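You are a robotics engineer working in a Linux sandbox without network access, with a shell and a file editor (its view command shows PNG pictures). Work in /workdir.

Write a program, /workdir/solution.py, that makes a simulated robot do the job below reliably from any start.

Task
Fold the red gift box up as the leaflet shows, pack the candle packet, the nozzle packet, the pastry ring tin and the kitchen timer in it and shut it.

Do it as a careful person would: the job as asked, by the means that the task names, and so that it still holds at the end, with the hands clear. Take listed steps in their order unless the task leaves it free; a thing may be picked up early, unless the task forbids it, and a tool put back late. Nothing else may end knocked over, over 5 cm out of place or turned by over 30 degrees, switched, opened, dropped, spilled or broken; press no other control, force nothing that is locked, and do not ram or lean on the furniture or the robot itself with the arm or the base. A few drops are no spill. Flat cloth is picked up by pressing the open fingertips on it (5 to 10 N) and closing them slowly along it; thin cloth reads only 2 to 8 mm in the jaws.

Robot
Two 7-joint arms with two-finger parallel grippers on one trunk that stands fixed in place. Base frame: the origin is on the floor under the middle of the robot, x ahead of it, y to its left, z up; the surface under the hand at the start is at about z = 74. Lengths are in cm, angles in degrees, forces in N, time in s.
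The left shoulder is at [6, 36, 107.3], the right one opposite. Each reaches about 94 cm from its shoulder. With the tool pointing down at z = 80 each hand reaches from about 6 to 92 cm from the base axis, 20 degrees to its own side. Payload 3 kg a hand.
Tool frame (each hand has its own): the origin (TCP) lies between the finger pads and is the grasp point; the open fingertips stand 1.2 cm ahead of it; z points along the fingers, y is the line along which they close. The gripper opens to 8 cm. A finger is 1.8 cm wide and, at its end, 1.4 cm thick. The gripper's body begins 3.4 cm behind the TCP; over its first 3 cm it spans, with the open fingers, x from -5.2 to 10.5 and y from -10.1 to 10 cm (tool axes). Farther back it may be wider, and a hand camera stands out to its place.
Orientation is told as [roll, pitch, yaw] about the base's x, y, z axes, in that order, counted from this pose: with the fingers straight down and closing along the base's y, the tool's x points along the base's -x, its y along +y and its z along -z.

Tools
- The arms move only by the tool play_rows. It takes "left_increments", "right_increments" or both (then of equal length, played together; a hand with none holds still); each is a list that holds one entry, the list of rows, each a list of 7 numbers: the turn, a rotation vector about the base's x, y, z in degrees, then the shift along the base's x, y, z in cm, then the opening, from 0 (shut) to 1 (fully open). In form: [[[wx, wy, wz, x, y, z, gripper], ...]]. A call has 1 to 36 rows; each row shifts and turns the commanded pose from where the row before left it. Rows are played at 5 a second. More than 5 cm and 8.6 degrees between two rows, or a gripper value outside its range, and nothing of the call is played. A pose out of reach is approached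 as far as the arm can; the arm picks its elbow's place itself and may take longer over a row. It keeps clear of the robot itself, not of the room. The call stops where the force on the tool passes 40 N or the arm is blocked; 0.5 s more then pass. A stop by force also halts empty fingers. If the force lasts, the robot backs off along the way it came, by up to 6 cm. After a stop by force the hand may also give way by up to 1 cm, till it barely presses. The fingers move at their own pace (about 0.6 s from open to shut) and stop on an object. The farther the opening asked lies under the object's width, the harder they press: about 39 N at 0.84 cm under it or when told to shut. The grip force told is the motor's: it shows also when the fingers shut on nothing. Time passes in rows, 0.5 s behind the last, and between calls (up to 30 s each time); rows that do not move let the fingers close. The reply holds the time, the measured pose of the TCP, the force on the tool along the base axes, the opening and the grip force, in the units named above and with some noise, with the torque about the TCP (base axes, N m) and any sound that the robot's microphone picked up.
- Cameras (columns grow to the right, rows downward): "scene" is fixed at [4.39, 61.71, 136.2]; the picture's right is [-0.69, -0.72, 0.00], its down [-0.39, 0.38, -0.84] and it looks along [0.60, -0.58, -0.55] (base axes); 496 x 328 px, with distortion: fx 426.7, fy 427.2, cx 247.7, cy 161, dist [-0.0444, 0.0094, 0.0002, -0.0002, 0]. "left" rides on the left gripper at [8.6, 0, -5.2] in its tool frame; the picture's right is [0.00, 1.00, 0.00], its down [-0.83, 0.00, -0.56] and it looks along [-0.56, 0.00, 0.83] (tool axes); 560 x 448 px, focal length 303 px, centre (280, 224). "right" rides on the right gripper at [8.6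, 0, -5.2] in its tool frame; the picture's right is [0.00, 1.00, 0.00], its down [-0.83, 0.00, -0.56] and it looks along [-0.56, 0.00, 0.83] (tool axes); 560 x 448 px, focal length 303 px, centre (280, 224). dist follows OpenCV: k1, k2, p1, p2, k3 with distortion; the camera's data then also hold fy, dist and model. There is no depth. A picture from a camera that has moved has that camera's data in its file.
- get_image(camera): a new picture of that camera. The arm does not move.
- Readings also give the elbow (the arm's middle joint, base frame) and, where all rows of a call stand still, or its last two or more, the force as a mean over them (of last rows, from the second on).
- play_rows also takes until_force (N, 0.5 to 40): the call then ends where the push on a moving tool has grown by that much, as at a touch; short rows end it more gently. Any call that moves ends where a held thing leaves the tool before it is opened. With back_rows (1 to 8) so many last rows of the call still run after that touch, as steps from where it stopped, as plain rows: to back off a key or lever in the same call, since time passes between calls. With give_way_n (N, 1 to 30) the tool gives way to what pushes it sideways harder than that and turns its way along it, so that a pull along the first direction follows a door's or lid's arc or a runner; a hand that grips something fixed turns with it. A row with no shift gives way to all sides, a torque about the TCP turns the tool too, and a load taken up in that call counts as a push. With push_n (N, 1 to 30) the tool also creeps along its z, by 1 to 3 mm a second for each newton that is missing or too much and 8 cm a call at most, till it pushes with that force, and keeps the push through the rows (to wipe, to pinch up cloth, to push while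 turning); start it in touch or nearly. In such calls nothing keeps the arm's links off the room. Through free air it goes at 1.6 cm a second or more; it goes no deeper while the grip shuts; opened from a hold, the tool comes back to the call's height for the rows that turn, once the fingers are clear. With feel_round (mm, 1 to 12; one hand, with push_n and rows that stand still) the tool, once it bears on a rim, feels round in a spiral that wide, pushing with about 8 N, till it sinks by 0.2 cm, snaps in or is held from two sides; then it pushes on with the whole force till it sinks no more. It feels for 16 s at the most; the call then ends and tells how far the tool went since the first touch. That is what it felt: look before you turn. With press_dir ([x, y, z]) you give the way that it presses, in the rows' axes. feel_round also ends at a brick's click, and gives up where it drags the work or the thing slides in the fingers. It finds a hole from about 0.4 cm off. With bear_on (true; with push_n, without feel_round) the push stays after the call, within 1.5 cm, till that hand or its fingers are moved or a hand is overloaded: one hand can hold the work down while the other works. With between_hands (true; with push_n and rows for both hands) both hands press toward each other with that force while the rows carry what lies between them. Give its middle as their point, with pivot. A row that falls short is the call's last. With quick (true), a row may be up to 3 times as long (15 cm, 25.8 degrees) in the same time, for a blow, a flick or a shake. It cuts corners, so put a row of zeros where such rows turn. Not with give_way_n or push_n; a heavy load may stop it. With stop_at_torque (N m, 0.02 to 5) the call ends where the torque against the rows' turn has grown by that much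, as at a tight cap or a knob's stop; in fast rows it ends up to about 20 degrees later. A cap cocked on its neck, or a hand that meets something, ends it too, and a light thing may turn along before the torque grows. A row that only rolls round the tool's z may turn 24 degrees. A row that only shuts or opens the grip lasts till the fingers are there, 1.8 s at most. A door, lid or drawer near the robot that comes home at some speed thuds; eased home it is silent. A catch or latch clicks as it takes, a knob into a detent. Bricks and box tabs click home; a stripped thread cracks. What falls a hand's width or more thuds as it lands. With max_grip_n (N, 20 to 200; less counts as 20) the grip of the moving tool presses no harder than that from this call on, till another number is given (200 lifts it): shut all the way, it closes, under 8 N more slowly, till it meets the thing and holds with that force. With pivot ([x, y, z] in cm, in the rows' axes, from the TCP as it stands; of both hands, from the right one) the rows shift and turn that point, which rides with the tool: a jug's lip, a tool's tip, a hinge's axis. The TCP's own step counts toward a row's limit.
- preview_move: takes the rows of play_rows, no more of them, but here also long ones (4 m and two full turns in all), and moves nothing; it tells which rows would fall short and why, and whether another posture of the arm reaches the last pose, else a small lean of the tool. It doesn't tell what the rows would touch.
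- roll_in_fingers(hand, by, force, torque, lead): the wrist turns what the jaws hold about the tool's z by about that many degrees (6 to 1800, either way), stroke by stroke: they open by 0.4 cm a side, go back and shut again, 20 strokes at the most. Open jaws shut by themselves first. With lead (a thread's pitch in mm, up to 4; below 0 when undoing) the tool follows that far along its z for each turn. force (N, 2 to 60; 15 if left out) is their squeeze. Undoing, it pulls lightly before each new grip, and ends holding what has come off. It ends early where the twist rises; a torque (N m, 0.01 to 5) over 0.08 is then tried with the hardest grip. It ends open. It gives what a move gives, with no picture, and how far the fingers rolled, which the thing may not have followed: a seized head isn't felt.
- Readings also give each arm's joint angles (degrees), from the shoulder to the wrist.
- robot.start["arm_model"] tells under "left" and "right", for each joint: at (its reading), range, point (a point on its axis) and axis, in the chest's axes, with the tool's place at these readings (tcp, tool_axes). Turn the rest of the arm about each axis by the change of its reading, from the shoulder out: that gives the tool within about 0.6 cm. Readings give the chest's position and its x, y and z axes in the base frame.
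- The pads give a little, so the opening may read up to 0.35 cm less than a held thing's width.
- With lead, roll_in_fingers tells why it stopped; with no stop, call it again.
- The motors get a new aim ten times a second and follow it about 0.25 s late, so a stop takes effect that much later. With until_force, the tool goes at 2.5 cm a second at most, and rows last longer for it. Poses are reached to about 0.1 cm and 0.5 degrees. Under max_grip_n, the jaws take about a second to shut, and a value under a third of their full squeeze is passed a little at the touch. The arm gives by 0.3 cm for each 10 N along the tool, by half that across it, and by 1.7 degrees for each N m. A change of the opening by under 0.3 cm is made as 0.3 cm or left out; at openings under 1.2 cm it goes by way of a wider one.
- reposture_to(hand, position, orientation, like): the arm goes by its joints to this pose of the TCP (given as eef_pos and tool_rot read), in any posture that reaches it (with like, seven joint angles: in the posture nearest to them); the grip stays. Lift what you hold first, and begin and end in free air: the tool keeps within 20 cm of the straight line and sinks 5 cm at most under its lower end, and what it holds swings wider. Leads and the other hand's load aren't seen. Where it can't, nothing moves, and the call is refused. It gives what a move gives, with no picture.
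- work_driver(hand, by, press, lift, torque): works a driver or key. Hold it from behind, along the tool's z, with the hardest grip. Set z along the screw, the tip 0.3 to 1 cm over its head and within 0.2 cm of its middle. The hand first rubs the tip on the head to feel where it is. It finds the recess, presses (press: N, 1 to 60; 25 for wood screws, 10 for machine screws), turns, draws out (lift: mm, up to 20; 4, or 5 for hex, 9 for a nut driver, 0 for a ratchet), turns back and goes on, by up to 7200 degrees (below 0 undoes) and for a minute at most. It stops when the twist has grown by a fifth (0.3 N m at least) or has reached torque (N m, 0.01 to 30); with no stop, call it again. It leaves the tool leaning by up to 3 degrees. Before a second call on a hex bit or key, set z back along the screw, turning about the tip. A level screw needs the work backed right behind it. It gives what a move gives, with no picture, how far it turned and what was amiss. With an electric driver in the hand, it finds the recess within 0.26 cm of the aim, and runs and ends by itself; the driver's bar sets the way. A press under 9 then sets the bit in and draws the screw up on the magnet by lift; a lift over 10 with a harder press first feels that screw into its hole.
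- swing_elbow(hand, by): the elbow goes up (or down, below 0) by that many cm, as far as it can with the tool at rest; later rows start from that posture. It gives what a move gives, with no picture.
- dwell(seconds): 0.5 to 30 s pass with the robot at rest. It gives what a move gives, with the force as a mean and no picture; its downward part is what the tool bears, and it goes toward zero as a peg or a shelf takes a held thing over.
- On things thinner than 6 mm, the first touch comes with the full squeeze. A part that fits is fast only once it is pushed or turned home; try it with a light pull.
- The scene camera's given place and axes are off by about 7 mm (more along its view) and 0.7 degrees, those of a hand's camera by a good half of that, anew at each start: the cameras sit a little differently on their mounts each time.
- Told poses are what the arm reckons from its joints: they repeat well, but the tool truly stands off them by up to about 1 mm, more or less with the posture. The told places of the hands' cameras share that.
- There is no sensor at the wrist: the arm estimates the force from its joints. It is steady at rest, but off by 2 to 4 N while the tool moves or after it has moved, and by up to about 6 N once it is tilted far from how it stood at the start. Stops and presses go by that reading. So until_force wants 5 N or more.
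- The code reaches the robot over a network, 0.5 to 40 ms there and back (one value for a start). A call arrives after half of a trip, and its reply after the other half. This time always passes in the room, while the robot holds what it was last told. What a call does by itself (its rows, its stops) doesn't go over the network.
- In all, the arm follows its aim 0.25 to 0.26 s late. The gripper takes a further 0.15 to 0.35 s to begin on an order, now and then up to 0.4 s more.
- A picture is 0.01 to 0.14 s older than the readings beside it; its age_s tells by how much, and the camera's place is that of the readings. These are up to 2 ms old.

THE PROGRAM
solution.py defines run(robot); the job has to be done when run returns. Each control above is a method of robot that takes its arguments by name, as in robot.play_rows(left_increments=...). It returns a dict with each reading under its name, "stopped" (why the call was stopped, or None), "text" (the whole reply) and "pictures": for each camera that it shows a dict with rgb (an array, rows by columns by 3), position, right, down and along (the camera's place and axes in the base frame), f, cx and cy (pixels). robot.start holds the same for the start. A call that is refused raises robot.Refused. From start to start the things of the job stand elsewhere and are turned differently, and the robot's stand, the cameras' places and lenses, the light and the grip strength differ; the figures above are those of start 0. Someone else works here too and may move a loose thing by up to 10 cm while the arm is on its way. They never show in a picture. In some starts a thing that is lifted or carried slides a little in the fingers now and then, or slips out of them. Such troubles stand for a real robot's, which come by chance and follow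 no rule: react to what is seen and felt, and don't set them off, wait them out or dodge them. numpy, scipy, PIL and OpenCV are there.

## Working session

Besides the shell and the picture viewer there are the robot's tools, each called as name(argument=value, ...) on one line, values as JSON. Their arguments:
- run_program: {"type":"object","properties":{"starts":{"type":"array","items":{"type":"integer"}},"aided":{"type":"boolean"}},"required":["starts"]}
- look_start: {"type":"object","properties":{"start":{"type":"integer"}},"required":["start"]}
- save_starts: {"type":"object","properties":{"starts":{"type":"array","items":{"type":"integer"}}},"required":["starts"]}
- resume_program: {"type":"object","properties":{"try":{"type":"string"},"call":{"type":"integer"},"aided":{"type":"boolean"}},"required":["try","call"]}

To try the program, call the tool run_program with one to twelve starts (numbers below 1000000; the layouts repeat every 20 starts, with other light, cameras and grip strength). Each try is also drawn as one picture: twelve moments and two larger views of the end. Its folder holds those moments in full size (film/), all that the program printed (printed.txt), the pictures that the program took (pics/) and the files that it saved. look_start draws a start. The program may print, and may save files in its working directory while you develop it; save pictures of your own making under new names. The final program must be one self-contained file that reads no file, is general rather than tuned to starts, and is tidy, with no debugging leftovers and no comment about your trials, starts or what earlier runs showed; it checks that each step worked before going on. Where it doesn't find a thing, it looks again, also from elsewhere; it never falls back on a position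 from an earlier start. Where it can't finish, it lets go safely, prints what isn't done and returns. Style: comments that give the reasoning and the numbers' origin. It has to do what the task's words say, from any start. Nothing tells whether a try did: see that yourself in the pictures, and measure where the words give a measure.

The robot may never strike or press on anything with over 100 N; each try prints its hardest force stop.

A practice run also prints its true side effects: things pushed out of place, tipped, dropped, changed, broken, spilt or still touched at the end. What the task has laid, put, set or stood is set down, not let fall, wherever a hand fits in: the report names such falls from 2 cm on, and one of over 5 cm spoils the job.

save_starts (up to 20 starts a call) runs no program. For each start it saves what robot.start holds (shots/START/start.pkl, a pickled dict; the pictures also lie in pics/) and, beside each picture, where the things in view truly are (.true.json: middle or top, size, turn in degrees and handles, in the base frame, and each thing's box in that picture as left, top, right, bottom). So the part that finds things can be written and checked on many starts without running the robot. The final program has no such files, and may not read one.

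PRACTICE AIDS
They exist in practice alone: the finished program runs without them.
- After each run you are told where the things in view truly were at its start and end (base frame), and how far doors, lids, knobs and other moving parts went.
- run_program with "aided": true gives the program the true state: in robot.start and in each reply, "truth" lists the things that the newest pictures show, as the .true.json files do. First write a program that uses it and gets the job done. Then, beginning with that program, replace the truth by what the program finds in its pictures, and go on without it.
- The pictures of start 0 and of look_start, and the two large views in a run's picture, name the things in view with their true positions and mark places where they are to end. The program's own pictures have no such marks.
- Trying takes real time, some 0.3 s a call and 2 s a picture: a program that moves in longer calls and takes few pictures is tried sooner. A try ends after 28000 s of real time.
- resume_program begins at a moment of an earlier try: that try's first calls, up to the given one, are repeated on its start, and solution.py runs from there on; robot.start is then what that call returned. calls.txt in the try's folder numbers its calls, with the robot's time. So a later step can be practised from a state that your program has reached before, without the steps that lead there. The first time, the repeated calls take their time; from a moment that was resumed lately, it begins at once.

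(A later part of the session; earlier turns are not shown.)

```bash
cd /workdir && cat src/f_robot.py src/g_plan.py
```

```text
# ---------------------------------------------------------------------------------------------
# Moving the hands: for real, and in rehearsal
# ---------------------------------------------------------------------------------------------
# A hand that has no part in a motion waits out to its side, over a foot above the table.
PARKED = {'left': Pose(vec(38, 44, 108), DOWN, 8), 'right': Pose(vec(28, -60, 108), DOWN, 8)}


class Hands:
    """Motions are written against this class, with all poses in the box's frame."""
    box = None

    def in_room(self, pose):
        return moved(pose, *box_frame(self.box))

    def in_box(self, pose):
        R, t = box_frame(self.box)
        return moved(pose, R.T, -R.T @ t)

    def aim(self, hand):
        return self.in_box(self.aims[hand])

    def rows(self, hand, poses, step):
        """Straight lines through the poses, in rows of at most `step` cm and 2.7 degrees per cm."""
        rows, a = [], self.aims[hand]
        for b in map(self.in_room, poses):
            swing = Rotation.from_matrix(b.R @ a.R.T).as_rotvec()
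            angle = np.degrees(np.linalg.norm(swing)) / np.clip(2.7 * step, 4, 8)
            count = int(np.ceil(max(1, np.linalg.norm(b.p - a.p) / step, angle)))
            rows += [Pose(a.p + k * (b.p - a.p), cv2.Rodrigues(k * swing)[0] @ a.R,
                          a.opening + k * (b.opening - a.opening)) for k in np.arange(1, count + 1) / count]
            a = b
        return rows

    def go(self, hand, *poses, step=3, **options):
        return self.play({hand: self.rows(hand, poses, step)}, **options)

    def together(self, step=3, **poses):
        self.play({hand: self.rows(hand, way, step) for hand, way in poses.items()})

    def approach(self, hand, *poses, step=3):
        """Go through free air, then take out what the arm has missed its aim by."""
        self.go(hand, *poses, step=step)
        self.sync(hand)

    def grip(self, hand, opening, **options):
        self.go(hand, *[self.aim(hand)._replace(opening=opening)] * 4, **options)

    def rise(self, hand, z):
        self.go(hand, at_height(self.aim(hand), z))


class Rehearsal(Hands):
    """Stands in for the robot and only notes where the hands would go."""

    def __init__(self, box):
        self.box, self.aims, self.path = dict(box), {}, []

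    def enter(self, **poses):
        self.aims = {hand: self.in_room(pose) for hand, pose in poses.items()}
        self.path, self.busy = [poses], list(poses)

    def play(self, rows, **options):
        for k in range(max(map(len, rows.values()))):
            self.aims.update({hand: way[k] for hand, way in rows.items() if k < len(way)})
            self.path.append({hand: self.aim(hand) for hand in self.aims})

    def touch(self, hand, pose, force):
        self.go(hand, pose)
        return 0.0

    def pinch(self, hand, widths, force):
        pass

    def sync(self, *args, **options):
        pass

    wait = confirm = bear_on = expect = sync


class Job(Hands):
    """The real robot, and all that is known of the box and the room."""

    def __init__(self, robot):
        self.robot, self.reply = robot, robot.start
        self.arms = {hand: Arm(hand, robot.start) for hand in HANDS}
        self.aims = {hand: measured(robot.start, hand) for hand in HANDS}
        self.mounts = {hand: np.zeros(6) for hand in HANDS}
        self.box = flat_box(0, 0, 0)
        self.room = self.postures = None
        self.busy = []
        self.clicks = 0
        self.keep = KEEP

    def joints(self, hand):
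        return np.array([self.reply[hand + '_joint angles']], float)

    def width(self, hand):
        return self.reply[hand + '_grip_width']

    def sync(self, hand):
        self.aims[hand] = measured(self.reply, hand)._replace(opening=self.aims[hand].opening)

    def play(self, rows, **options):
        """Play rows of poses; returns whether a touch that was asked for ended them."""
        count = max(map(len, rows.values()))
        rows = {hand: way + way[-1:] * (count - len(way)) for hand, way in rows.items()}
        for first in range(0, count, 36):
            increments = {}
            for hand, way in rows.items():
                way = [self.aims[hand]] + way[first:first + 36]
                increments[hand + '_increments'] = [[
                    [*Rotation.from_matrix(b.R @ a.R.T).as_rotvec(degrees=True).tolist(), *(b.p - a.p).tolist(),
                     float(np.clip(b.opening / 8, 0, 1))] for a, b in zip(way, way[1:])]]
                self.aims[hand] = way[-1]
            self.reply = self.robot.play_rows(**increments, **options)
            self.clicks += sum(line.count('click') for line in self.reply['text'].splitlines()
                               if line.startswith('heard'))
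            stopped = self.reply['stopped']
            # The arm gives by 1.2 cm under the 40 N that stop a call; more means that it fell short.
            short = any(np.linalg.norm(measured(self.reply, hand).p - self.aims[hand].p) > 1.8 for hand in rows)
            if stopped or short or 'push_n' in options:
                for hand in rows:
                    self.sync(hand)
            if stopped and 'until_force' in options:
                return True
            if stopped or (short and 'push_n' not in options):
                raise Trouble(stopped or 'a hand fell short of its pose')
        return False

    def touch(self, hand, pose, force):
        """Creep toward the pose till the push has grown by `force`; returns how far short that was."""
        self.go(hand, pose, step=0.25, until_force=force)
        self.sync(hand)
        return np.linalg.norm(self.aim(hand).p - pose.p)

    def expect(self, condition, complaint):
        if not condition:
            raise Trouble(complaint)

    def bear_on(self, hand, pose, force):
        """Press straight down at about this pose, and keep pressing while the other hand works."""
        self.sync(hand)
        self.play({hand: [self.aims[hand]] * 6}, push_n=force, bear_on=True, press_dir=[0, 0, -1])
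        self.expect(np.linalg.norm(self.aim(hand).p - pose.p) < 0.8, f'the {hand} hand has not come to rest on the card')

    def pinch(self, hand, widths, force):
        """Shut the jaws, and make sure that they hold something as thick as expected."""
        self.grip(hand, 0, max_grip_n=force)
        self.wait(0.5)
        self.expect(widths[0] < self.width(hand) < widths[1], f'the {hand} jaws read {self.width(hand)} cm')

    def wait(self, seconds):
        self.reply = self.robot.dwell(seconds=seconds)

    def enter(self, **poses):
        """Bring both arms, high over the table, into the postures that the plan has chosen."""
        self.busy = list(poses)
        goals = {hand: self.in_room(poses[hand]) if hand in poses else PARKED[hand] for hand in HANDS}

        def gap_if_first(hand):
            q = {h: np.linspace(self.joints(h)[0], self.postures[h] if h == hand else self.joints(h)[0], 8)
                 for h in HANDS}
            return arm_gap(*(self.arms[h].balls(q[h]) for h in HANDS))

        for hand in sorted(HANDS, key=gap_if_first, reverse=True):
            if np.abs(self.postures[hand] - self.joints(hand)).max() > 4:
                self.reposture(hand, goals[hand], self.postures[hand])
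        self.play({hand: self.rows(hand, [self.in_box(goals[hand])], 3) for hand in HANDS})

    def reposture(self, hand, pose, posture):
        angles = Rotation.from_matrix(pose.R @ DOWN).as_euler('xyz', degrees=True)
        try:
            self.reply = self.robot.reposture_to(hand=hand, position=pose.p.tolist(),
                                                 orientation=angles.tolist(), like=posture.tolist())
        except self.robot.Refused as refusal:
            raise Trouble(f'the {hand} arm cannot change its posture: {refusal}')
        self.sync(hand)

    def view(self, hand):
        picture = self.robot.get_image(camera=hand)['pictures'][hand]
        p, R, opening = measured(self.reply, hand)
        # Balls along each finger, and over the other arm, mask what the robot itself hides.
        balls = [(*(p + R @ (0, side * (opening / 2 + y), z)), radius)
                 for side in (1, -1) for y, z, radius in ((0.6, 0.4, 1.4), (0.9, -1, 1.6), (1.3, -2.4, 1.9))]
        other = self.arms[OTHER[hand]].balls(self.joints(OTHER[hand]))[0] + (0, 0, 0, 0.7)
        return View(picture, self.mounts[hand], np.vstack([balls, other]))

    def look(self, *creases, hands=HANDS):
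        """Measure the box's place and the named creases; returns how far the box was off, in cm."""
        views = [self.view(hand) for hand in hands]
        box, quality = fit_box(views, self.box, creases)
        self.expect(quality > 0.6, 'the box does not look as expected')
        off = np.hypot(box['x'] - self.box['x'], box['y'] - self.box['y']) + abs(box['yaw'] - self.box['yaw']) / 5
        self.box = box
        return off

    def confirm(self, *hands):
        """A last look before a contact, since someone may have moved the box meanwhile."""
        self.expect(self.look(hands=hands) < 1.5, 'the box has been moved')


# ---------------------------------------------------------------------------------------------
# Planning: where the box has to lie for a motion, and in which postures the arms begin it
# ---------------------------------------------------------------------------------------------
# A plan's score is the least of: the gap between the arms in cm, the gap to the things on the
# table plus 2.5 cm, and a third of the joints' margin in degrees.  The robot itself refuses rows
# where the modelled gap between the arms comes to about 1 cm.
AMPLE, LEAST = 4.0, 1.5
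Plan = namedtuple('Plan', 'score place variant postures')


def rehearse(box, motion, variant):
    """The hands' poses along a motion, about 3 cm or 12 degrees apart."""
    rehearsal = Rehearsal(box)
    motion(rehearsal, **variant)
    path = rehearsal.path[:1]
    for poses in rehearsal.path:
        if any(np.linalg.norm(p.p - path[-1][hand].p) + 10 * np.linalg.norm(p.R - path[-1][hand].R) > 2.9
               for hand, p in poses.items()):
            path.append(poses)
    return path


def ways(job, hand, path, places):
    """For each place, an arm's best ways along the path, as (score, cost, first posture, balls)."""
    arm, now = job.arms[hand], job.joints(hand)
    goals = [[moved(poses[hand], *box_frame(place)) if hand in poses else PARKED[hand] for place in places]
             for poses in path]
    p, R = (np.array([[pose[k] for pose in row] for row in goals]) for k in (0, 1))
    seeds = np.vstack([now, np.random.default_rng(0).uniform(arm.low + 20, arm.high - 20, (89, 7))])
    which = np.repeat(np.arange(len(places)), len(seeds))
    q, miss = arm.solve(np.tile(seeds, (len(places), 1)), p[0, which], R[0, which], 25)
    useful = np.flatnonzero((miss < 0.2) & (arm.margin(q) > 3 * LEAST))
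    useful = useful[np.unique(np.c_[which, np.round(q / 25)][useful], axis=0, return_index=True)[1]]
    q, which = q[useful], which[useful]
    track, score = [], np.full(len(q), AMPLE)
    for t in range(len(path)):
        if t == 0 or not np.array_equal(p[t, 0], p[t - 1, 0]) or not np.array_equal(R[t, 0], R[t - 1, 0]):
            q, miss = arm.solve(q, p[t, which], R[t, which], 2)
            elbow = arm.frames(q)[:, 3, :3, 3]          # to stay high and ahead of the trunk
            score = np.min([score, np.where(miss < 0.3, arm.margin(q) / 3, -miss),
                            elbow[:, 2] - TABLE - 20, elbow[:, 0] + 4], 0)
        track.append(q)
    track = np.stack(track, 1)
    cost = np.abs(track[:, 0] - now).sum(1) / 1000      # of equals, the nearest posture wins
    elbows = arm.frames(track[:, 0])[:, 3, :3, 3]
    chosen = [[] for _ in places]
    for i in np.argsort(cost - score):
        others = chosen[which[i]]
        if score[i] > LEAST and len(others) < 6 and all(np.linalg.norm(elbows[i] - elbows[j]) > 5 for j in others):
            others.append(i)
    return [[(min(score[i], job.room.clearance(balls) + 2.5), cost[i], track[i, 0], balls)
             for i in indices for balls in [arm.balls(track[i])]] for indices in chosen]


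def best_plan(job, motion, variants, places):
    """Earlier variants and nearer places are preferred.  The score is 0 if nothing can be done."""
    best, merit = Plan(0, None, None, None), 0
    for rank, variant in enumerate(variants):
        if merit > AMPLE - 0.5:
            break
        path = rehearse(job.box, motion, variant)
        for place, lefts, rights in zip(places, *(ways(job, hand, path, places) for hand in HANDS)):
            effort = (rank / 10 + np.hypot(place['x'] - job.box['x'], place['y'] - job.box['y']) / 60
                      + abs(place['yaw'] - job.box['yaw']) / 200)
            for left, right in product(lefts, rights):
                score, cost = min(left[0], right[0]), left[1] + right[1] + effort
                if score > LEAST and score - cost > merit:
                    score = min(score, arm_gap(left[3], right[3]))
                    if score > LEAST and score - cost > merit:
                        best, merit = Plan(score, place, variant, dict(left=left[2], right=right[2])), score - cost
    return best


def free_places(job):
    """Places to which the box can be slid without meeting a thing or leaving the table."""
    places = [dict(job.box, x=job.room.edge + x, y=y, yaw=yaw)
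              for x in range(9, 28, 3) for y in range(-38, -7, 4) for yaw in range(-45, 76, 15)]
    tightest = min(job.room.leeway(job.box), 1.5) - 0.5

    def reachable(place):
        return all(job.room.leeway({key: old + k * (place[key] - old) for key, old in job.box.items()}) >= tightest
                   for k in (0.2, 0.4, 0.6, 0.8))

    return [place for place in places if job.room.bears(place) and job.room.leeway(place) > 2 and reachable(place)]


def perform(job, motion, variants=({},)):
    """Play a motion where the box lies."""
    plan = best_plan(job, motion, variants, [job.box])
    if plan.score < LEAST:
        raise Trouble(f'the arms cannot reach for {motion.__name__}')
    job.postures = plan.postures
    motion(job, **plan.variant)


def make_room(job, motion, variants=({},)):
    """Slide the box to a better place for a motion, unless it lies well enough."""
    here = best_plan(job, motion, variants, [job.box]).score if job.room.bears(job.box) else 0
    if here < AMPLE - 1:
        plan = best_plan(job, motion, variants, free_places(job))
        if plan.score > here + 0.5:
            perform(job, slide_box, options(place=[plan.place], lean=(0, 20), camera=(1, -1), hand=HANDS[::-1]))
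            inspect(job)


def options(**choices):
    """Every combination of the choices, as variants for a motion."""
    return [dict(zip(choices, values)) for values in product(*choices.values())]
```

```bash
cd /workdir && cat src/h_tray.py src/i_lid.py
```

```text
# ---------------------------------------------------------------------------------------------
# Motions for the sides, the ears and the front wall
# ---------------------------------------------------------------------------------------------
# A crease that is held bent for some seconds keeps about KEEP of what lay beyond its first
# SPRING degrees, so a panel that is to stand upright has to be bent to about 150 degrees.
KEEP, SPRING, SOAK = 0.6, 6, 5
SIDE = {'near': -1, 'far': 1}               # the sign of u
HIGH = 26                                   # height at which motions begin and end


def across(hand, lean=0):
    """Jaws along u, camera and body turned away from the other hand."""
    return leaning(SIGN[hand] * V, lean, SIGN[hand] * V)


# From here the two cameras see the whole box, each from one end.
WATCH = {'left': tool((0, 14, HIGH), across('left', 10), 8), 'right': tool((0, -26, HIGH), across('right', 10), 8)}


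def watch(job):
    job.enter(**WATCH)


def leave(job):
    job.together(**{hand: [at_height(job.aim(hand), max(HIGH, job.aim(hand).p[2]))] for hand in job.busy})


def let_go(job, hand):
    """A hand that bears on the card has to leave it by 2 cm in the first row."""
    job.approach(hand, shifted(job.aim(hand), 2 * UP))


def hold_down(job, hand, pose, force=24):
    """Pin the card with the hand in this pose, so that the other hand's push cannot shift it."""
    job.approach(hand, shifted(pose, 1.2 * UP))
    job.touch(hand, shifted(pose, -0.8 * UP), 6)
    job.bear_on(hand, pose, force)


class Edge(namedtuple('Edge', 'hinge out length upright')):
    """A panel as one hand works on it: a point under the hinge, the direction and the distance to
    the free edge, and the tool's axes.  Fingers are placed at `r` from the hinge and height `z`."""

    def finger(self, r, z, tilt, opening, aside):
        R = turn(np.cross(UP, self.out), tilt) @ self.upright
        return tool(self.hinge + r * self.out + z * UP, R, opening, aside * self.out)

    def back(self, r, z, tilt=-1):
        """The back of the shut fingers, on the side that faces the hinge."""
        return self.finger(r, z, tilt, 0, -FINGER)

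    def pad(self, r, z, tilt=0):
        """The pad of the outer finger of the open hand."""
        return self.finger(r, z, tilt, 8, 4)


def prise(job, hand, edge, bite):
    """Raise a flat panel by a few degrees, since no fingertip gets under the card as it lies.

    The fingers stand on the table and push `bite` cm into the edge, which loads the arm like a
    spring with about 10 N; friction then carries the edge up with them.
    """
    length = edge.length
    job.approach(hand, edge.back(length - 3, 8), edge.back(length - 3, 1.2))
    # The arm's height is only good to a millimetre, so it is taken from a touch on the card.
    card = job.touch(hand, edge.back(length - 3, -0.3), 5) - 0.3
    job.expect(abs(card - CARD) < 0.35, 'the card is not felt where it should lie')
    z = card - CARD - 0.12
    job.approach(hand, edge.back(length - 3, 1), edge.back(length + 0.55, 1), edge.back(length + 0.55, z + 0.4),
                 step=1.5)
    job.go(hand, edge.back(length + 0.45, z), edge.back(length - bite, z), step=0.25)
    job.go(hand, *[edge.back(length * cos(a) - bite, z + 0.96 * length * sin(a))
                   for a in (1, 2, 4, 7, 10, 13, 16, 19, 22, 24)])
    job.wait(3)
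    job.go(hand, edge.back(length - 0.4, 0.19 * length), edge.back(length + 0.2, 0.8),
           edge.back(length + 0.8, 0.7), edge.back(length + 0.8, 3), step=0.5)


def scoop(job, hand, edge, arc):
    """Catch the slightly raised edge with a finger pad and take it along (r, z, tilt) points."""
    length = edge.length
    job.approach(hand, *[edge.pad(length + 0.8, 3, 2.6)] * 3, edge.pad(length + 0.7, 0.2, 2.6), step=2)
    job.go(hand, edge.pad(length + 0.4, 0.2, 2.6), edge.pad(length - 0.45, 0.2, 2.6), step=0.25)
    job.go(hand, *[edge.pad(*point) for point in arc])
    job.wait(2)


def overbend(job, hand, edge, now, peak):
    """Push a half-raised panel over to `peak` degrees, hold it there and let it come back."""
    length, half = edge.length, CARD / 2

    def at(a):
        # Up to the vertical the pad pushes the edge; beyond, the finger's end pushes the face.
        if a <= 85:
            return edge.pad(length * cos(a) + half * sin(a), half + length * sin(a) - 0.9)
        r = length - 0.85
        return edge.pad(r * cos(a) + half * sin(a), half + r * sin(a) - half * cos(a))

    now = np.clip(now, 15, 85)
    job.approach(hand, edge.pad(length + 0.7, 8), edge.pad(length + 0.7, length * sin(now) - 0.75))
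    job.go(hand, at(now), step=0.5)
    job.go(hand, *map(at, np.arange(now, 90, 5.5)), *map(at, np.linspace(90, peak, 13)))
    job.wait(SOAK)
    job.go(hand, *map(at, np.linspace(peak, 70, 9)))
    job.go(hand, edge.pad(2.8, 6), edge.pad(2.8, 8), step=2)


def lift_side(job, side, worker, lean, bite):
    """One hand pins the base while the other lifts a side to about 55 degrees."""
    s, holder = SIDE[side], OTHER[worker]
    edge = Edge(vec(s * SIDE_U, 6 * SIGN[worker], 0), s * U, WALL, across(worker))
    # The gripper's body is 20 cm wide and lower than a wall, so it has to miss a side that stands.
    beside = job.box['far side' if side == 'near' else 'near side'] > 15
    pin = tool((2.9 * s * beside, 2.5 * SIGN[holder], CARD), across(holder, lean), 6 if beside else 8)
    job.enter(**WATCH)
    job.together(**{holder: [shifted(pin, 9 * UP + 3 * SIGN[holder] * V)], worker: [edge.back(2, 12)]})
    job.confirm(worker)
    job.go(holder, shifted(pin, 6 * UP))
    hold_down(job, holder, pin)
    prise(job, worker, edge, bite)
    scoop(job, worker, edge, [(WALL * cos(a) - np.interp(a, (25, 55), (0.5, 0.3)), WALL * sin(a) - 0.4, 2.6)
                              for a in (9, 12, 15, 18, 22, 26, 30, 35, 40, 45, 50, 55)])
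    job.go(worker, edge.pad(3.9, 2.9), edge.pad(5.5, 2.6), edge.pad(5.5, 8), step=1)
    let_go(job, holder)
    leave(job)


def pin_end(job, holder, lean, worker_pose):
    """Pin the flat front or the lid, just clear of the ears that stick out along it."""
    pin = tool((0, 16.2 * SIGN[holder], CARD), across(holder, lean), 8)
    job.enter(**WATCH)
    job.together(**{holder: [shifted(pin, 8 * UP)], OTHER[holder]: [worker_pose]})
    job.confirm(OTHER[holder])
    hold_down(job, holder, pin)


def stand_side(job, side, worker, lean, peak):
    """The push acts near the pinning hand, so that it does not swing the blank round."""
    edge = Edge(vec(SIDE[side] * SIDE_U, -5 * SIGN[worker], 0), SIDE[side] * U, WALL, across(worker))
    pin_end(job, OTHER[worker], lean, shifted(edge.pad(5.6, 14), 8 * SIGN[worker] * V))
    overbend(job, worker, edge, job.box[side + ' side'], peak)
    let_go(job, OTHER[worker])
    leave(job)


def fold_ears(job, worker, lean, tilt, peaks):
    """Shut fingers walk round each ear's hinge at the worker's end of the box."""
    f, R = SIGN[worker], across(worker, tilt)

    def at(s, a, z=3.5, gap=0.0):
        along, normal = vec(-s * sin(a), f * cos(a), 0), vec(s * cos(a), f * sin(a), 0)
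        # The fingers' end is 2.8 by 1.86 cm; its leading corner meets the ear 3.9 cm from the hinge.
        corner = np.tanh(4 * normal) * (FINGER + 0.3, 0.93, 0)
        reach = np.abs(normal) @ (FINGER + 0.3, 0.93, 0)
        return tool(vec(s * SIDE_U, f * EAR_V, z) + (3.9 + corner @ along / 2) * along
                    + (CARD / 2 + reach + gap) * normal, R, 0)

    pin_end(job, OTHER[worker], lean, tool((0, 14 * f, 14), R, 0))
    for side, peak in peaks.items():
        s = SIDE[side]
        job.approach(worker, at(s, -8, 8, 1.2), at(s, -8, gap=1.2))
        job.go(worker, *[at(s, a) for a in np.linspace(-5, peak, 20)])
        job.wait(SOAK)
        job.go(worker, *[at(s, a) for a in np.linspace(peak, 70, 8)], at(s, 70, 5.5), at(s, 70, 8))
    let_go(job, OTHER[worker])
    leave(job)


def slide_box(job, place, hand, camera, lean):
    """Pinch the near side, which stands from the first fold on, and slide the box over the table."""
    R = leaning(SIGN[hand] * V, lean, camera * SIGN[hand] * V)
    grip = tool((-SIDE_U, 0, 2.9), R, 3.6)
    job.enter(**{hand: at_height(shifted(grip, 6 * SIGN[hand] * V), HIGH)})
    job.go(hand, shifted(grip, 12 * UP))
    job.confirm(hand)
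    job.approach(hand, shifted(grip, 4 * UP), shifted(grip, -0.15 * U))
    job.go(hand, grip)
    job.pinch(hand, (0.1, 0.7), 20)
    R_box, t_box = box_frame(job.box)
    R_new, t_new = box_frame(place)
    job.go(hand, moved(shifted(grip._replace(opening=0), 0.05 * UP), R_box.T @ R_new, R_box.T @ (t_new - t_box)),
           step=1.5)
    job.grip(hand, 3.2)
    job.rise(hand, HIGH)
    job.box.update({key: place[key] for key in POSE})


def pin_by_palm(job, lean, worker_pose):
    """With the sides up, the right gripper's body bears on their top edges, mid-way along."""
    palm = tool((0, -2.6, 1.1), across('right', lean), 0)
    job.enter(left=at_height(worker_pose, HIGH), right=WATCH['right'])
    job.together(left=[worker_pose], right=[shifted(palm, 10 * UP - 4 * V)])
    job.confirm('left', 'right')
    job.go('right', shifted(palm, 6 * UP))
    hold_down(job, 'right', palm, 22)


def lift_front(job, camera, lean, bite):
    """Lift the front's three panels by their free edge; they curl as they come up."""
    edge = Edge(WALL_V * V, V, FRONT_END - WALL_V, axes(-UP, camera * U))
    pin_by_palm(job, lean, edge.back(7, 12))
    prise(job, 'left', edge, bite)
    scoop(job, 'left', edge, [(r * cos(a), r * sin(a) - 0.6, np.interp(a, (25, 60), (2.6, 20)))
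                              for a in (7, 10, 13, 16, 20, 24, *range(28, 66, 4))
                              for r in [np.interp(a, (4, 20, 40, 70), (9.85, 9.6, 9.4, 9.3))]])
    job.go('left', edge.pad(5.85, 7, 20), edge.pad(8.85, 4.5, 10), edge.pad(10.6, 4.5), edge.pad(10.6, 9), step=1)
    let_go(job, 'right')
    leave(job)


def front_edge(box):
    """Where the front's free edge is, in the box's frame."""
    R, t = panel_frames(dict(box, x=0, y=0, yaw=0))['inner']
    return R @ (FRONT_END * V) + t - TABLE * UP


def close_front(job, camera, lean):
    """Stand the front wall, roll the inner wall over the ears and press its tabs home.

    The fingers work over one tab, 5 cm from the middle, where they miss the other hand's bracket.
    """
    edge = Edge(vec(5 * camera, WALL_V, 0), V, FRONT_END - WALL_V, axes(-UP, camera * U))

    def over_top(f, tilt=20):
        """On the inner wall, 4 cm from the standing wall's top and f degrees from the vertical."""
        return edge.back(-0.25 - 4 * sin(f) + 0.15 * cos(f), 5.2 + 4 * cos(f) + 0.15 * sin(f), tilt)

    def jaws(inner, width, z, tilt=0, squeeze=0.0):
        pose = edge.finger(inner + width / 2 - WALL_V, z, tilt, width, 0)
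        return pose._replace(opening=max(0, width - squeeze))

    under = min(3.6, front_edge(job.box)[2] - 0.9)
    pin_by_palm(job, lean, edge.back(10.6, 12, 20))
    job.approach('left', edge.back(10.6, under, 20), step=2)
    job.go('left', *[edge.back(r * cos(a), 0.15 + r * sin(a), 20) for a in range(int(under * 6.7), 106, 4)
                     for r in [np.interp(a, (24, 100), (9.0, 8.6))]], step=0.8)
    job.go('left', *[over_top(f) for f in range(40, 71, 6)])
    # The push is now downward, so the palm may leave; it would be in the opening fingers' way.
    palm = job.aim('right')
    job.approach('right', *[shifted(palm, vec(0, *by)) for by in ((-1, 2), (-3.2, 4.6), (-12, 6))], step=2.6)
    job.go('left', *map(over_top, np.linspace(70, 88, 6), np.linspace(20, 0, 6)))
    # The jaws open till the outer finger has passed the wall, then close the two walls together.
    job.go('left', *[jaws(5.3 - 0.6 * k, 4 * k, 5.5) for k in np.linspace(0, 1, 10)], max_grip_n=200)
    curl = []
    for f in range(96, 137, 5):
        r = np.interp(f, (90, 150), (2.8, 3.4))
        inner = 7.48 - r * sin(f) + 0.15 * cos(f)
        curl.append(jaws(inner, np.interp(f, (96, 130), (8.7, 8.35)) - inner, 5.07 + r * cos(f) + 0.15 * sin(f)))
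    job.go('left', *curl)
    # The tabs scrape over the base on their last 20 degrees.  That takes a pinch as low as the
    # gripper's body allows, with the inner finger the lower one.
    job.go('left', jaws(5, 3.5, 1.45, -5), step=0.3)
    job.go('left', *[jaws(8.5 - w, w, 1.4, -5, 0.9) for w in np.linspace(3.5, 1.2, 10)])
    job.grip('left', 0)
    job.sync('left')
    # With the jaws loose, the gripper's body presses the wall's top down and the tabs into the slots.
    job.approach('left', *[jaws(job.aim('left').p[1] - 1.2, 1.7, 1.0)] * 3)
    job.touch('left', shifted(job.aim('left'), -1.4 * UP), 22)
    job.go('left', shifted(job.aim('left'), 0.5 * UP))
    job.grip('left', 4)
    leave(job)


# ---------------------------------------------------------------------------------------------
# Motions for the back wall and the lid
# ---------------------------------------------------------------------------------------------
def lid_frame(back, lid):
    """The lid's hinge, the direction to its free end and the normal of its inner face."""
    total = back + lid
    return (vec(0, -WALL_V - WALL * cos(back), CARD / 2 + WALL * sin(back)),
            vec(0, -cos(total), sin(total)), vec(0, sin(total), cos(total)))


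def front_grip(camera, lean):
    """Jaws open round the top of the double front wall; the body leans away from the camera."""
    return Pose(vec(0, DOUBLE_V, 3.7), leaning(-camera * U, lean, camera * U), 4)


def take(job, hand, grip, widths):
    """Go in along the fingers and pinch a wall."""
    job.approach(hand, shifted(grip, -6 * grip.R[:, 2]), grip)
    job.pinch(hand, widths, 30)


def give_up(job, hand):
    job.grip(hand, 4)
    job.go(hand, shifted(job.aim(hand), -6 * job.aim(hand).R[:, 2]), step=2)


def roll_tray(job, hand, camera, lean):
    """Fold the back crease by rolling the tray onto its back wall; the lid stays on the table."""
    grip = front_grip(camera, lean)
    hinge = vec(0, -WALL_V, CARD / 2)

    def rolled(degrees):
        R = turn(U, degrees)
        return moved(grip._replace(opening=0), R, hinge - R @ hinge - 0.12 * UP)

    job.enter(**{hand: at_height(shifted(grip, -6 * grip.R[:, 2]), HIGH)})
    job.go(hand, at_height(job.aim(hand), 17))
    job.confirm(hand)
    take(job, hand, grip, (0.6, 1.4))
    job.go(hand, *map(rolled, np.linspace(0, 91, 23)))
    job.wait(SOAK)
    job.go(hand, *map(rolled, np.linspace(91, 0, 20)))
    give_up(job, hand)
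    leave(job)


def twist_tab(job, name, camera, lean, holder_camera):
    """The left hand holds the tray while the right pinches a wing or the flap and turns it in.

    The fingers allow about 100 degrees before they meet the lid, of which some 55 stay.
    """
    hinge, along, normal = lid_frame(job.box['back'], job.box['lid'])
    if name == 'flap':
        hinge, out, toward = hinge + LID * along, along, -U
    else:
        out = SIDE[name.split()[0]] * U
        hinge, toward = hinge + WING_U * out + 11.8 * along, along

    def at(a, opening=0):
        radial = cos(a) * out + sin(a) * normal
        z = -cos(lean) * radial - sin(lean) * toward
        return Pose(hinge + 2.75 * radial, axes(z, camera * (sin(lean) * radial - cos(lean) * toward)), opening)

    hold, now = front_grip(holder_camera, 0), job.box[name]
    ready = shifted(at(now, 4), -6 * at(now).R[:, 2])
    job.enter(left=at_height(hold, HIGH), right=at_height(ready, HIGH))
    job.together(left=[at_height(hold, 17)], right=[ready])
    job.confirm('left', 'right')
    take(job, 'left', hold, (0.6, 1.4))
    take(job, 'right', at(now, 4), (0.1, 0.7))
    job.go('right', *map(at, np.linspace(now, 102, 22)))
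    job.wait(4)
    job.go('right', *map(at, np.linspace(102, 52, 10)))
    give_up(job, 'right')
    give_up(job, 'left')
    leave(job)


def stand_wings(job, tilt, peaks):
    """The left hand pins the lid's root on the table while the right overbends the wings.

    Leaning by 30 degrees, the left gripper also keeps the tray from tipping up.  Its fingers stay
    within 3.2 cm of the middle, which the wings do not reach.
    """
    def root(a):
        return tool(vec(0, -WALL_V, CARD / 2) + turn(U, -a) @ (0, -6.9, 0.6), across('left', 30), 3.6)

    above = job.box['back'] + 20
    job.enter(left=at_height(root(above), HIGH), right=WATCH['right'])
    job.go('left', at_height(root(above), 16))
    job.confirm('right')
    job.approach('left', root(above))
    job.go('left', *map(root, np.arange(above, 3, -4)))
    job.touch('left', shifted(root(0), -0.8 * UP), 8)
    job.bear_on('left', shifted(root(0), -0.45 * UP), 24)
    for side, peak in peaks.items():
        edge = Edge(vec(SIDE[side] * WING_U, -23.6, 0), SIDE[side] * U, WING, across('right', tilt))
        overbend(job, 'right', edge, job.box[side + ' wing'], peak)
    job.go('right', WATCH['right'])
    let_go(job, 'left')
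    job.go('left', root(45), at_height(root(45), 14), step=1)
    leave(job)


def lid_at(total):
    """The lid's frame as it is pushed over: the back wall rises first, till it meets the ears."""
    back = total if total < 60 else np.interp(total, (60, 75, 100, 114), (60, 71, 86, 90))
    return lid_frame(back, total - back)


def shut_lid(job):
    """The right hand raises the lid from behind and presses it down; the left tucks the flap in."""
    def finger(point, lean, opening=8, depth=1.0):
        """The right hand's front finger on a point: with its back (depth 1) or its pad (0)."""
        return tool(point, leaning(-V, lean, -U), opening, (opening / 2 + depth * FINGER) * V)

    def on_lid(total, distance, lean=28, opening=8, depth=1.0):
        hinge, along, normal = lid_at(total)
        return finger(hinge + distance * along - CARD / 2 * normal, lean, opening, depth)

    def lifting(total):
        if total > 60:
            return on_lid(total, LID - 1.5, 30, np.interp(total, (70, 110), (0, 8)))
        pose = on_lid(total, LID, 30, 0)    # the lid's end rides on the slanting finger
        return shifted(pose, np.interp(total, (34, 55), (0.7, 1.5)) * pose.R[:, 2])

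    def on_ridge(total, lean=0):
        """Pressing straight down on the flap's hinge, so that the box does not slide."""
        hinge, along, _ = lid_at(total)
        return finger(hinge + LID * along + CARD / 2 * UP, lean, depth=0.5)

    def backing(gape):
        """The front finger on the lid, `gape` degrees from shut, and the rear one behind the back wall."""
        reach = 8 * cos(28) - 0.2
        return finger((0, -WALL_V + reach, 5.23 + reach * np.tan(np.radians(gape))), 28, depth=0)

    def nudging(v, z):
        pose = tool((0, v, z), across('left', 35), 0)
        return shifted(pose, 0.9 * pose.R[:, 0])

    hold = tool((-SIDE_U, 3.5, 3.2), across('left', 35), 3)
    total = job.box['back'] + job.box['lid']
    behind = shifted(lifting(total), -5 * V)
    job.enter(left=at_height(shifted(hold, 10 * V), HIGH), right=at_height(behind, HIGH))
    job.together(left=[shifted(hold, -14 * hold.R[:, 2])], right=[at_height(behind, max(behind.p[2], 18))])
    job.confirm('left', 'right')
    take(job, 'left', hold, (0.1, 0.7))
    job.approach('right', behind, shifted(lifting(total), -V))
    job.go('right', *map(lifting, np.append(np.arange(total, 124, 4), 124)))
    job.go('right', on_lid(124, 14.5, 10), on_lid(124, 15.2, 0), on_ridge(124), step=0.7)
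    give_up(job, 'left')
    job.go('left', nudging(20, 10))
    # The wings enter the tray on the way to 143 degrees.  Then the finger slides back along the
    # lid, slanting so that it does not drag the box, and clears the flap for the left hand.
    job.go('right', *map(on_ridge, np.linspace(124, 143, 14)))
    job.go('right', *[on_ridge(143, lean) for lean in np.linspace(0, 29, 8)])
    job.go('right', on_lid(143, LID), on_lid(143, 8.9), step=0.5)
    job.go('right', *[on_lid(total, 8.9) for total in np.linspace(143, 152, 5)],
           *[on_lid(total, 7.5, depth=0) for total in np.linspace(152, 160, 5)], backing(18))
    job.approach('left', nudging(12, 8))
    job.go('left', nudging(10.5, 7.6), nudging(8.5, 6.9), nudging(6.8, 6.7), step=0.4)
    job.together(left=[nudging(6.95, 6.45)], right=[backing(12)], step=0.15)
    job.go('left', nudging(9, 6.8), nudging(12, 12), step=1)
    job.touch('right', backing(-1), 25)
    job.wait(SOAK)
    job.go('right', shifted(job.aim('right'), vec(0, -2, 5)), step=1)
    leave(job)
```

```bash
cd /workdir && cat ex/lib.py ex/s2.py ex/s3.py ex/click.py
```

```text
import time
import numpy as np, cv2
from scipy.spatial.transform import Rotation as Rot, Slerp
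R0=np.diag([-1.,1,-1])
def rx(a): return Rot.from_euler('x',a,degrees=True).as_matrix()
def ry(a): return Rot.from_euler('y',a,degrees=True).as_matrix()
def rz(a): return Rot.from_euler('z',a,degrees=True).as_matrix()
def A(*a): return np.array(a,float)
class Bot:
    def __init__(s,robot):
        s.r=robot; s.last=robot.start; s.cmd={}; s.T={}; s.n=0
        for h in ('left','right'):
            p,R=s.meas(h); s.cmd[h]=(p,R,min(1,s.last[h+'_grip_width']/8))
        s.note(robot.start)
    def note(s,o):
        t=o.get('truth')
        if t:
            if isinstance(t,dict): t=t.get('things',t)
            for x in t: s.T[x['name'].replace('red gift box ','')]=dict(x,n=s.n)
    def meas(s,h):
        o=s.last
        return np.array(o[h+'_eef_pos'],float), Rot.from_euler('xyz',o[h+'_tool_rot'],degrees=True).as_matrix()@R0
    def F(s,h): return np.array(s.last[h+'_ft_force'])
    def frame(s):
        b=s.T['red gift box']; s.c=A(b['centre'][0],b['centre'][1],74.0); s.B=rz(b['yaw']-180)
    def W(s,p): return s.c+s.B@np.array(p,float)
    def L(s,p): return s.B.T@(np.array(p,float)-s.c)
    def rows(s,h,poses):
        p,R,g=s.cmd[h]; out=[]
        for q,Q,g in poses:
            out.append([*Rot.from_matrix(Q@R.T).as_rotvec(degrees=True),*(q-p),float(np.clip(g,0,1))]); p,R=q,Q
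        return [[float(x) for x in r] for r in out]
    def play(s,poses,**kw):
        n=max(len(v) for v in poses.values())
        poses={h:list(v)+[v[-1]]*(n-len(v)) for h,v in poses.items()}
        for i in range(0,n,36):
            a={h+'_increments':[s.rows(h,v[i:i+36])] for h,v in poses.items()}
            o=s.r.play_rows(**a,**kw); s.n+=1; s.last=o; s.note(o)
            cl=clearance(o)
            if cl[0]<2.5: print('  CLEAR',s.n,cl)
            for h,v in poses.items():
                s.cmd[h]=v[i:i+36][-1]
                err=np.linalg.norm(s.meas(h)[0]-s.cmd[h][0])
                extra=[l for l in o['text'].split('\n') if not l.startswith(('left_','right_','clock','chest','left joints','right joints')) and 'as much as' not in l and 'stops so far' not in l]
                if any(extra) and h==list(poses)[0]: print('  NOTE',s.n,h,round(err,2),' | '.join(extra)[:200])
                if o['stopped'] or 'push_n' in kw or err>1.6: s.cmd[h]=(*s.meas(h),s.cmd[h][2])
            if o['stopped']:
                if 'until_force' not in kw and ABORT: s.st('STOP'); s.angles(); raise SystemExit
                break
        return o
    def line(s,a,b,step=4.,turn=8.):
        ang=np.degrees(Rot.from_matrix(b[1]@a[1].T).magnitude())
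        n=int(max(1,np.ceil(np.linalg.norm(b[0]-a[0])/step),np.ceil(ang/turn)))
        sl=Slerp([0,1],Rot.from_matrix([a[1],b[1]]))
        return [(a[0]+(b[0]-a[0])*k/n,sl(k/n).as_matrix(),a[2]+(b[2]-a[2])*k/n) for k in range(1,n+1)]
    def via(s,h,pts,step=4.,turn=8.):
        out=[]; a=s.cmd[h]
        for b in pts: out+=s.line(a,b,step,turn); a=b
        return out
    def sync(s,h): s.cmd[h]=(*s.meas(h),s.cmd[h][2])
    def go(s,left=None,right=None,step=4.,turn=8.,**kw):
        P={h:s.via(h,v if isinstance(v,list) else [v],step,turn) for h,v in (('left',left),('right',right)) if v is not None}
        return s.play(P,**kw)
    def pose(s,p,R,g,off=(0,0,1.2)):
        """box-frame point p is met by tool-frame point off; R is the tool's turn from straight down, box frame"""
        Q=s.B@R@R0
        return (s.W(p)-Q@np.array(off,float),Q,g)
    def tip(s,h,off=(0,0,1.2)):
        p,R=s.meas(h); return s.L(p+R@np.array(off,float))
    def look(s,c):
        o=s.r.get_image(camera=c); s.n+=1; s.note(o); return o['pictures'][c]
    def angles(s,tag=''):
        b=s.T['red gift box']
        print(tag,'#%d'%s.n,'| box',np.round(s.L(b['centre']),1),b['yaw'],b['tilt'],' '.join(''.join(w[0] for w in k.split()).upper()+('w' if 'wing' in k else '')+'=%g'%v['now'] for k,v in s.T.items() if 'now' in v and v['n']==s.n and abs(v['now'])>0.4))
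    def st(s,tag=''):
        print(tag,'t',s.last['clock'],*[f"{h[0]} {np.round(s.tip(h),2)} F {np.round(s.B.T@s.F(h),1)} w {s.last[h+'_grip_width']}" for h in ('left','right')])
ABORT=True
np.set_printoptions(precision=2,suppress=True,linewidth=200)
def survey(b):
    b.go(left=b.pose((-6,14,28),rz(0),1),right=b.pose((-6,-16,28),rz(0),1))
    b.look('left'); b.look('right'); print(len([k for k,v in b.T.items() if v['n']==b.n and 'now' in v]),'hinges')
def hold(b,h,p,R,g,N=24):
    b.go(**{h:b.pose((p[0],p[1],1.4),R,g)},step=3); b.sync(h)
    b.go(**{h:b.pose((p[0],p[1],-.5),R,g)},step=.3,until_force=6); b.sync(h)
    b.play({h:[b.cmd[h]]*6},push_n=N,bear_on=True,press_dir=[0,0,-1])

def cs(a): return A(np.cos(np.radians(a)),np.sin(np.radians(a)))
RL,RR=rz(-90),rz(90)
def release(b,h,z=9):
    t=b.tip(h); p,R,g=b.cmd[h]
    b.go(**{h:[(p+A(0,0,2),R,g)]},step=2.5); b.sync(h); p,R,g=b.cmd[h]; t=b.tip(h)
    b.go(**{h:(p+A(0,0,z-t[2]),R,g)},step=2.5)
def dwell(b,t):
    o=b.r.dwell(seconds=t); b.n+=1; b.last=o; b.note(o)
def yawof(R): return np.degrees(np.arctan2(R[1,1],R[0,1]))
def grab(b,h):
    p,R=b.meas(h); b.anchor=(h,b.L(p),yawof(R)-yawof(b.B))
def track(b):
    h,q,a=b.anchor; p,R=b.meas(h)
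    b.B=rz(yawof(R)-a-90); c=p-b.B@q; b.c=A(c[0],c[1],74.)

def drag(b,h,c,yaw):
    hh,q,a=b.anchor; p,R,g=b.cmd[h]
    D=rz(yaw)@b.B.T; goal=A(c[0],c[1],74)+rz(yaw)@q; goal[2]=p[2]
    b.go(**{h:(goal,D@R,g)},step=1,turn=3,push_n=18)
    b.play({h:[b.cmd[h]]*5},push_n=20,bear_on=True); track(b); b.angles('dragged')
SG={'left':1,'right':-1}; OTHER={'left':'right','right':'left'}; ACROSS={'left':RL,'right':RR}
def lean(h,a): return rx(-a*SG[h])@ACROSS[h]
def press(b,h,p,N=24,g=1,a=22):
    b.frame(); hold(b,h,p,lean(h,a),g,N); b.frame()
def prep(b):
    b.frame()
    b.go(left=b.pose((-14,12,32),rz(0),1),right=b.pose((-14,-14,32),rz(0),1)); b.look('left'); b.look('right')
    b.go(left=(A(50,0,92),RL@R0,1),right=(A(50,-30,92),RR@R0,1))
    b.last=b.r.swing_elbow(hand='right',by=-12); b.n+=1; b.sync('right')
def lift_side(b,h,s,top=56,bite=.7,hu=0,hg=1):
    b.frame(); v=6*SG[h]; name='right side' if s<0 else 'left side'; y=s*SG[h]
    press(b,OTHER[h],(hu,-2.5*SG[h]),g=hg)
    off=(0,-1.4*y,1.2); P=lambda r,z:b.pose((s*(7.65+r),v,z),ry(-1*s)@lean(h,0),0,off)
    def pr(): V and print('   %s%s=%s'%(np.round(b.tip(h,off)[[0,2]],2),np.round(b.F(h)[[0,2]],1),b.T[name]['now']),np.round(b.L(b.T['red gift box']['centre'])[0],1),b.F(OTHER[h]))
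    b.go(**{h:[P(2,8),P(2,1.2)]},step=3); b.sync(h)
    b.go(**{h:P(2,-.3)},step=.3,until_force=5); z=b.tip(h,off)[2]-.3-.12
    b.go(**{h:[P(2,1),P(5.4,1),P(5.4,z+.4)]},step=1.5); b.sync(h)
    b.play({h:b.via(h,[P(5.3,z),P(4.9-bite,z)],step=.25)}); pr()
    b.play({h:[P(4.9*cs(a)[0]-bite,z+4.9*cs(a)[1]) for a in (2,4,7,10,13,16,19,22,24)]}); pr()
    dwell(b,2); pr()
    b.go(**{h:[P(4.5,1),P(5.6,.8),P(5.6,3)]},step=.5); b.angles('A')
    off=(0,4*y,1.2); P=lambda r,z:b.pose((s*(7.65+r),v,z),ry(2.6*s)@lean(h,0),1,off)
    b.go(**{h:[P(5.5,3),P(5.5,3),P(5.5,3),P(5.5,.2)]},step=2); b.sync(h)
    b.play({h:b.via(h,[P(5.3,.2),P(4.4,.2)],step=.25)}); pr()
    b.play({h:[P(4.9*cs(a)[0]-np.interp(a,[25,55],[.5,.3]),.2+4.9*(cs(a)[1]-.12)) for a in (9,12,15,18,22,26,*range(30,top+1,5))]}); pr()
    dwell(b,2)
    b.go(**{h:[P(3.9,2.9),P(5.5,2.6),P(5.5,8)]},step=1); b.angles('rest')
def side2(b,h,s,over,a0=30):
    off=(0,4*s*SG[h],1.2); b.frame(); v=-5*SG[h]; R=lean(h,0)
    P=lambda r,z:b.pose((s*(7.65+r),v,z),R,1,off)
    def at(a):
        c,n=cs(a)
        if a<=85: return P(4.9*c+.15*n,.15+4.9*n-.9)
        return P(4.0*c+.15*n,.15+4.0*n-.15*c)
    z0=4.9*cs(a0)[1]-.75
    b.go(**{h:[P(5.6,8),P(5.6,z0)]},step=3); b.sync(h)
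    b.play({h:b.via(h,[at(a0)],step=.5)+[at(a) for a in np.linspace(a0,90,12)]}); b.st(); b.angles('90')
    b.play({h:[at(a) for a in np.linspace(90,over,12)[1:]]}); dwell(b,5); b.st(); b.angles('over %d'%over)
    b.play({h:[at(a) for a in np.linspace(over,70,9)[1:]]+[P(2.8,6),P(2.8,8)]}); b.angles('rest')
def near_side(b):
    yaw=yawof(b.B)-90; h='left' if yaw<5 else 'right'; o=OTHER[h]
    b.go(**{h:b.pose((-10,14*SG[h],12),lean(h,0),1),o:b.pose((0,6*SG[o],10),lean(o,22),1)})
    lift_side(b,h,-1)
    release(b,o,7); b.go(**{o:b.pose((0,15*SG[o],7),lean(o,22),1)}); press(b,o,(0,15*SG[o]))
    side2(b,h,-1,154); release(b,o,9)
def carry(b,h,s,c,yaw=0):
    b.frame(); R=ACROSS[h]
    b.go(**{h:[b.pose((s*7.8,0,8),R,.5),b.pose((s*7.8,0,2.6),R,.5)]},step=3); b.sync(h)
    b.play({h:[b.pose((s*7.65,0,2.6),R,0)]},max_grip_n=20); b.angles('pinched')
    b.c=A(c[0],c[1],74); b.B=rz(yaw)
    b.go(**{h:b.pose((s*7.65,0,2.65),R,0)},step=1.5,turn=3); b.angles('carried')
    b.play({h:[b.pose((s*7.65,0,2.65),R,.4)]}); b.go(**{h:b.pose((s*7.65,0,9),R,.4)}); b.angles('let go')
def far_side(b):
    b.frame(); b.go(left=b.pose((3,5,9),lean('left',22),.75),right=b.pose((8,-8,9),RR,1))
    lift_side(b,'right',1,hu=2.9,hg=.75)
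    release(b,'left',9); b.go(left=b.pose((0,16.5,9),lean('left',22),1)); press(b,'left',(0,16.5))
    assert b.T['left side']['now']>15; side2(b,'right',1,158)
def ear(b,h,s,f,over,z=3.5,r=3.9):
    R=ACROSS[h]; Q=R@R0; ex,ey=Q[:2,0],Q[:2,1]; b.frame()
    def P(a,zz=z,gap=0):
        c,n=cs(a); d=A(-s*n,f*c); nrm=A(s*c,f*n)
        corner=.93*np.tanh(4*nrm@ex)*ex+1.7*np.tanh(4*nrm@ey)*ey
        reach=.93*abs(nrm@ex)+1.7*abs(nrm@ey)
        p=A(s*7.65,f*7.82)+(r+.5*corner@d)*d+(.15+reach+gap)*nrm
        return b.pose((p[0],p[1],zz),R,0)
    b.go(**{h:[P(-8,8,1.2),P(-8,z,1.2)]},step=3); b.sync(h)
    b.play({h:[P(a) for a in np.linspace(-5,over,20)]}); dwell(b,5); b.angles('ear over %d'%over)
    b.play({h:[P(a) for a in np.linspace(over,72,8)[1:]]+[P(72,5.5),P(72,8)]}); b.angles('ear rest')
def ears(b):
    ear(b,'right',1,-1,145); ear(b,'right',-1,-1,152)
    b.go(right=b.pose((0,-17,8),lean('right',22),1)); release(b,'left',8); press(b,'right',(0,-17))
    b.go(left=b.pose((0,16.3,8),RL,0))
    ear(b,'left',1,1,145); ear(b,'left',-1,1,152)
V=True
def palm(b,h,v,a=20,N=22):
    b.frame(); R=lean(h,a); vv=v-2.7*SG[h]
    b.go(**{h:[b.pose((0,vv,8),R,0),b.pose((0,vv,2.4),R,0)]},step=3); b.sync(h)
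    b.go(**{h:b.pose((0,vv,.3),R,0)},step=.3,until_force=6); b.sync(h)
    b.play({h:[b.cmd[h]]*6},push_n=N,bear_on=True,press_dir=[0,0,-1]); b.st('palm'); b.angles(); b.frame()
def front_lift(b):
    h='left'; off=(0,-1.4,1.2); P=lambda v,z,t=-1,u=0:b.pose((u,v,z),rx(-t),0,off)
    b.go(left=[P(15,9),P(15,1.2)],step=3); b.sync(h)
    b.go(left=P(15,-.3),step=.3,until_force=5); z=b.tip(h,off)[2]-.3-.12
    b.go(left=[P(15,1),P(19,1),P(19,z+.4)],step=1.5); b.sync(h)
    b.play({h:b.via(h,[P(18.9,z),P(17.85,z)],step=.25)+[P(8.15+r*cs(a)[0],z+r*cs(a)[1]) for a in (1,2,4,6,8,11,14,17,20,22) for r in [np.interp(a,[0,20],[9.7,9.6])]]})
    dwell(b,3); b.st(); b.angles('A')
    b.go(left=[P(18,1.8),P(18.6,.8),P(19.3,.6),P(19.3,3)],step=.6); b.angles('rest')
    off=(0,4,1.2); P=lambda v,z,t=2.6,u=0:b.pose((u,v,z),rx(-t),1,off)
    b.go(left=[P(19.3,3),P(19.3,3),P(19.3,3),P(19.3,.2)],step=2); b.sync(h)
    b.play({h:b.via(h,[P(18.8,.2),P(18.0,.2)],step=.25)}); b.st('bite'); b.angles()
    for aa in ((7,10,13,16,20,24,28),range(32,66,4)):
        b.play({h:[P(8.15+r*cs(a)[0],r*cs(a)[1]-.6,np.interp(a,[25,60],[2.6,20])) for a in aa for r in [np.interp(a,[4,20,40,70],[9.85,9.6,9.4,9.3])]]}); b.st(); b.angles()
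    dwell(b,2)
    b.go(left=[P(14,7,20),P(17,4.5,10),P(18.5,4.5),P(18.5,9)],step=1); b.angles('rest')
def front_roll(b,u=-5):
    h='left'; off=(0,-1.4,1.2); P=lambda v,z,t=20:b.pose((u,v,z),rx(-t),0,off)
    b.go(left=[P(18.5,9),P(18.5,9),P(18.5,3.6)],step=2); b.sync(h)
    arc=lambda f:(7.9-4*cs(f)[1]+.15*cs(f)[0],5.2+4*cs(f)[0]+.15*cs(f)[1])
    for aa in (range(24,65,4),range(68,106,4)):
        b.play({h:b.via(h,[P(8.15+r*cs(a)[0],.15+r*cs(a)[1]) for a in aa for r in [np.interp(a,[24,100],[9.0,8.6])]],step=.8)}); b.st(); b.angles('up')
    b.play({h:[P(*arc(f)) for f in range(40,71,6)]}); b.st(); b.angles('70')
def front_close(b,u=-5,r0=4.7):
    h='left'
    def C(f,r):
        wt=np.interp(f,[70,90,120,150],[45,57,66,69]); c,n=cs(f)
        return 8.15-.67*cs(wt)[1]-r*n+.15*c,5.07+.67*cs(wt)[0]+r*c+.15*n
    P=lambda v,z,t=0:b.pose((u,v,z),rx(-t),0)
    def pr(t): b.st(); b.angles(t+' grip %g'%b.last['left_gripper_force'])
    b.play({h:[P(*(A(*C(70,r))-A(0,.15)),20) for r in np.linspace(2.7,r0,6)]}); pr('slid')
    p,R,g=b.cmd['right']; b.go(right=[(p+b.B@A(0,-1,2),R,g),(p+b.B@A(0,-3.2,4.6),R,g),(p+b.B@A(0,-12,6),R,g)],step=2.6); b.sync('right')
    b.play({h:[P(*(A(*C(f,r0))-A(0,.2)),t) for f,t in zip(np.linspace(70,86,6),np.linspace(20,0,6))]}); pr('86')
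    J=lambda vi,z,w:b.pose((u,vi+w/2,z),np.eye(3),w/8)
    def lead(rows): return [(p,R,rows[min(i+1,len(rows)-1)][2]) for i,(p,R,g) in enumerate(rows)]
    v0,z0=C(86,r0); z0-=.2
    b.play({h:lead([J(v0,z0,(8.8-v0)*k) for k in np.linspace(0,1,16)])},max_grip_n=200); pr('open')
    w=8.8-v0
    b.play({h:[J(v0,z,w) for z in np.linspace(z0,4.2,6)]}); pr('down'); z=4.2
    while b.last['left_gripper_force']<4 and w>3.5:
        w-=.3; b.play({h:[J(v0+(8.8-v0-w)/2,z,w)]*2}); pr('w %.1f'%w)
    w=b.last['left_grip_width']; z=b.tip(h)[2]; vo=b.tip(h)[1]+w/2
    r1=np.hypot(w-.8,5.35-z); f1=90+np.degrees(np.arctan2(5.35-z,w-.8)); print('r,f',r1,f1)
    for ff in np.array_split(np.arange(f1+3,181,3),6):
        rows=[]
        for f in ff:
            vi,z=C(f,r1-np.interp(f,[f1,160],[0.1,.5])); z-=np.interp(f,[90,150],[.2,0]); rows.append(J(vo-(8.25-vi),z,8.25-vi))
        b.play({h:lead(rows)}); pr('f %d'%f)
    p,R,g=b.cmd[h]; b.play({h:[(p,R,0)]*4}); pr('pinch')
    b.go(left=(p+A(0,0,.3),R,0)); pr('up')
    b.go(left=(p-A(0,0,1.2),R,0),step=.25,until_force=12); pr('down'); b.sync(h); p,R,g=b.cmd[h]
    b.play({h:[(p,R,.5)]*4}); b.angles('opened'); b.go(left=(p+A(0,0,8),R,.5)); b.angles('done')
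def run(robot):
    b=Bot(robot); b.frame(); h='left'
    def pr(t): b.st(); b.angles(t+' grip %g'%b.last['left_gripper_force'])
    u=b.tip(h)[0]
    J=lambda z,w,t=0,vo=8.3:b.pose((u,vo-w/2,z),rx(-t),w/8)
    b.go(left=J(1.45,3.5,-5,8.5),step=.3,max_grip_n=200); pr('low')
    b.play({h:[(*J(1.4,w,-5,8.5)[:2],max(0,w-.9)/8) for w in np.linspace(3.5,1.2,10)]+[(*J(1.4,1.2,-5,8.5)[:2],0)]*3}); pr('closing')
    b.sync(h); v=b.tip(h)[1]
    b.go(left=J(1.0,1.7,0,v+.6)); b.play({h:[b.cmd[h]]*2}); pr('loose'); b.sync(h); p,R,g=b.cmd[h]
    o=b.go(left=(p-A(0,0,1.4),R,g),step=.25,until_force=22); pr('down'); print(o['text']); b.sync(h); p,R,g=b.cmd[h]
    b.play({h:[(p+A(0,0,.5),R,.5)]*4}); b.angles('opened'); b.go(left=(p+A(0,0,8),R,.5)); b.angles('done')
    b.go(left=b.pose((-9,-2,14),rz(0),1)); b.look('left')
```

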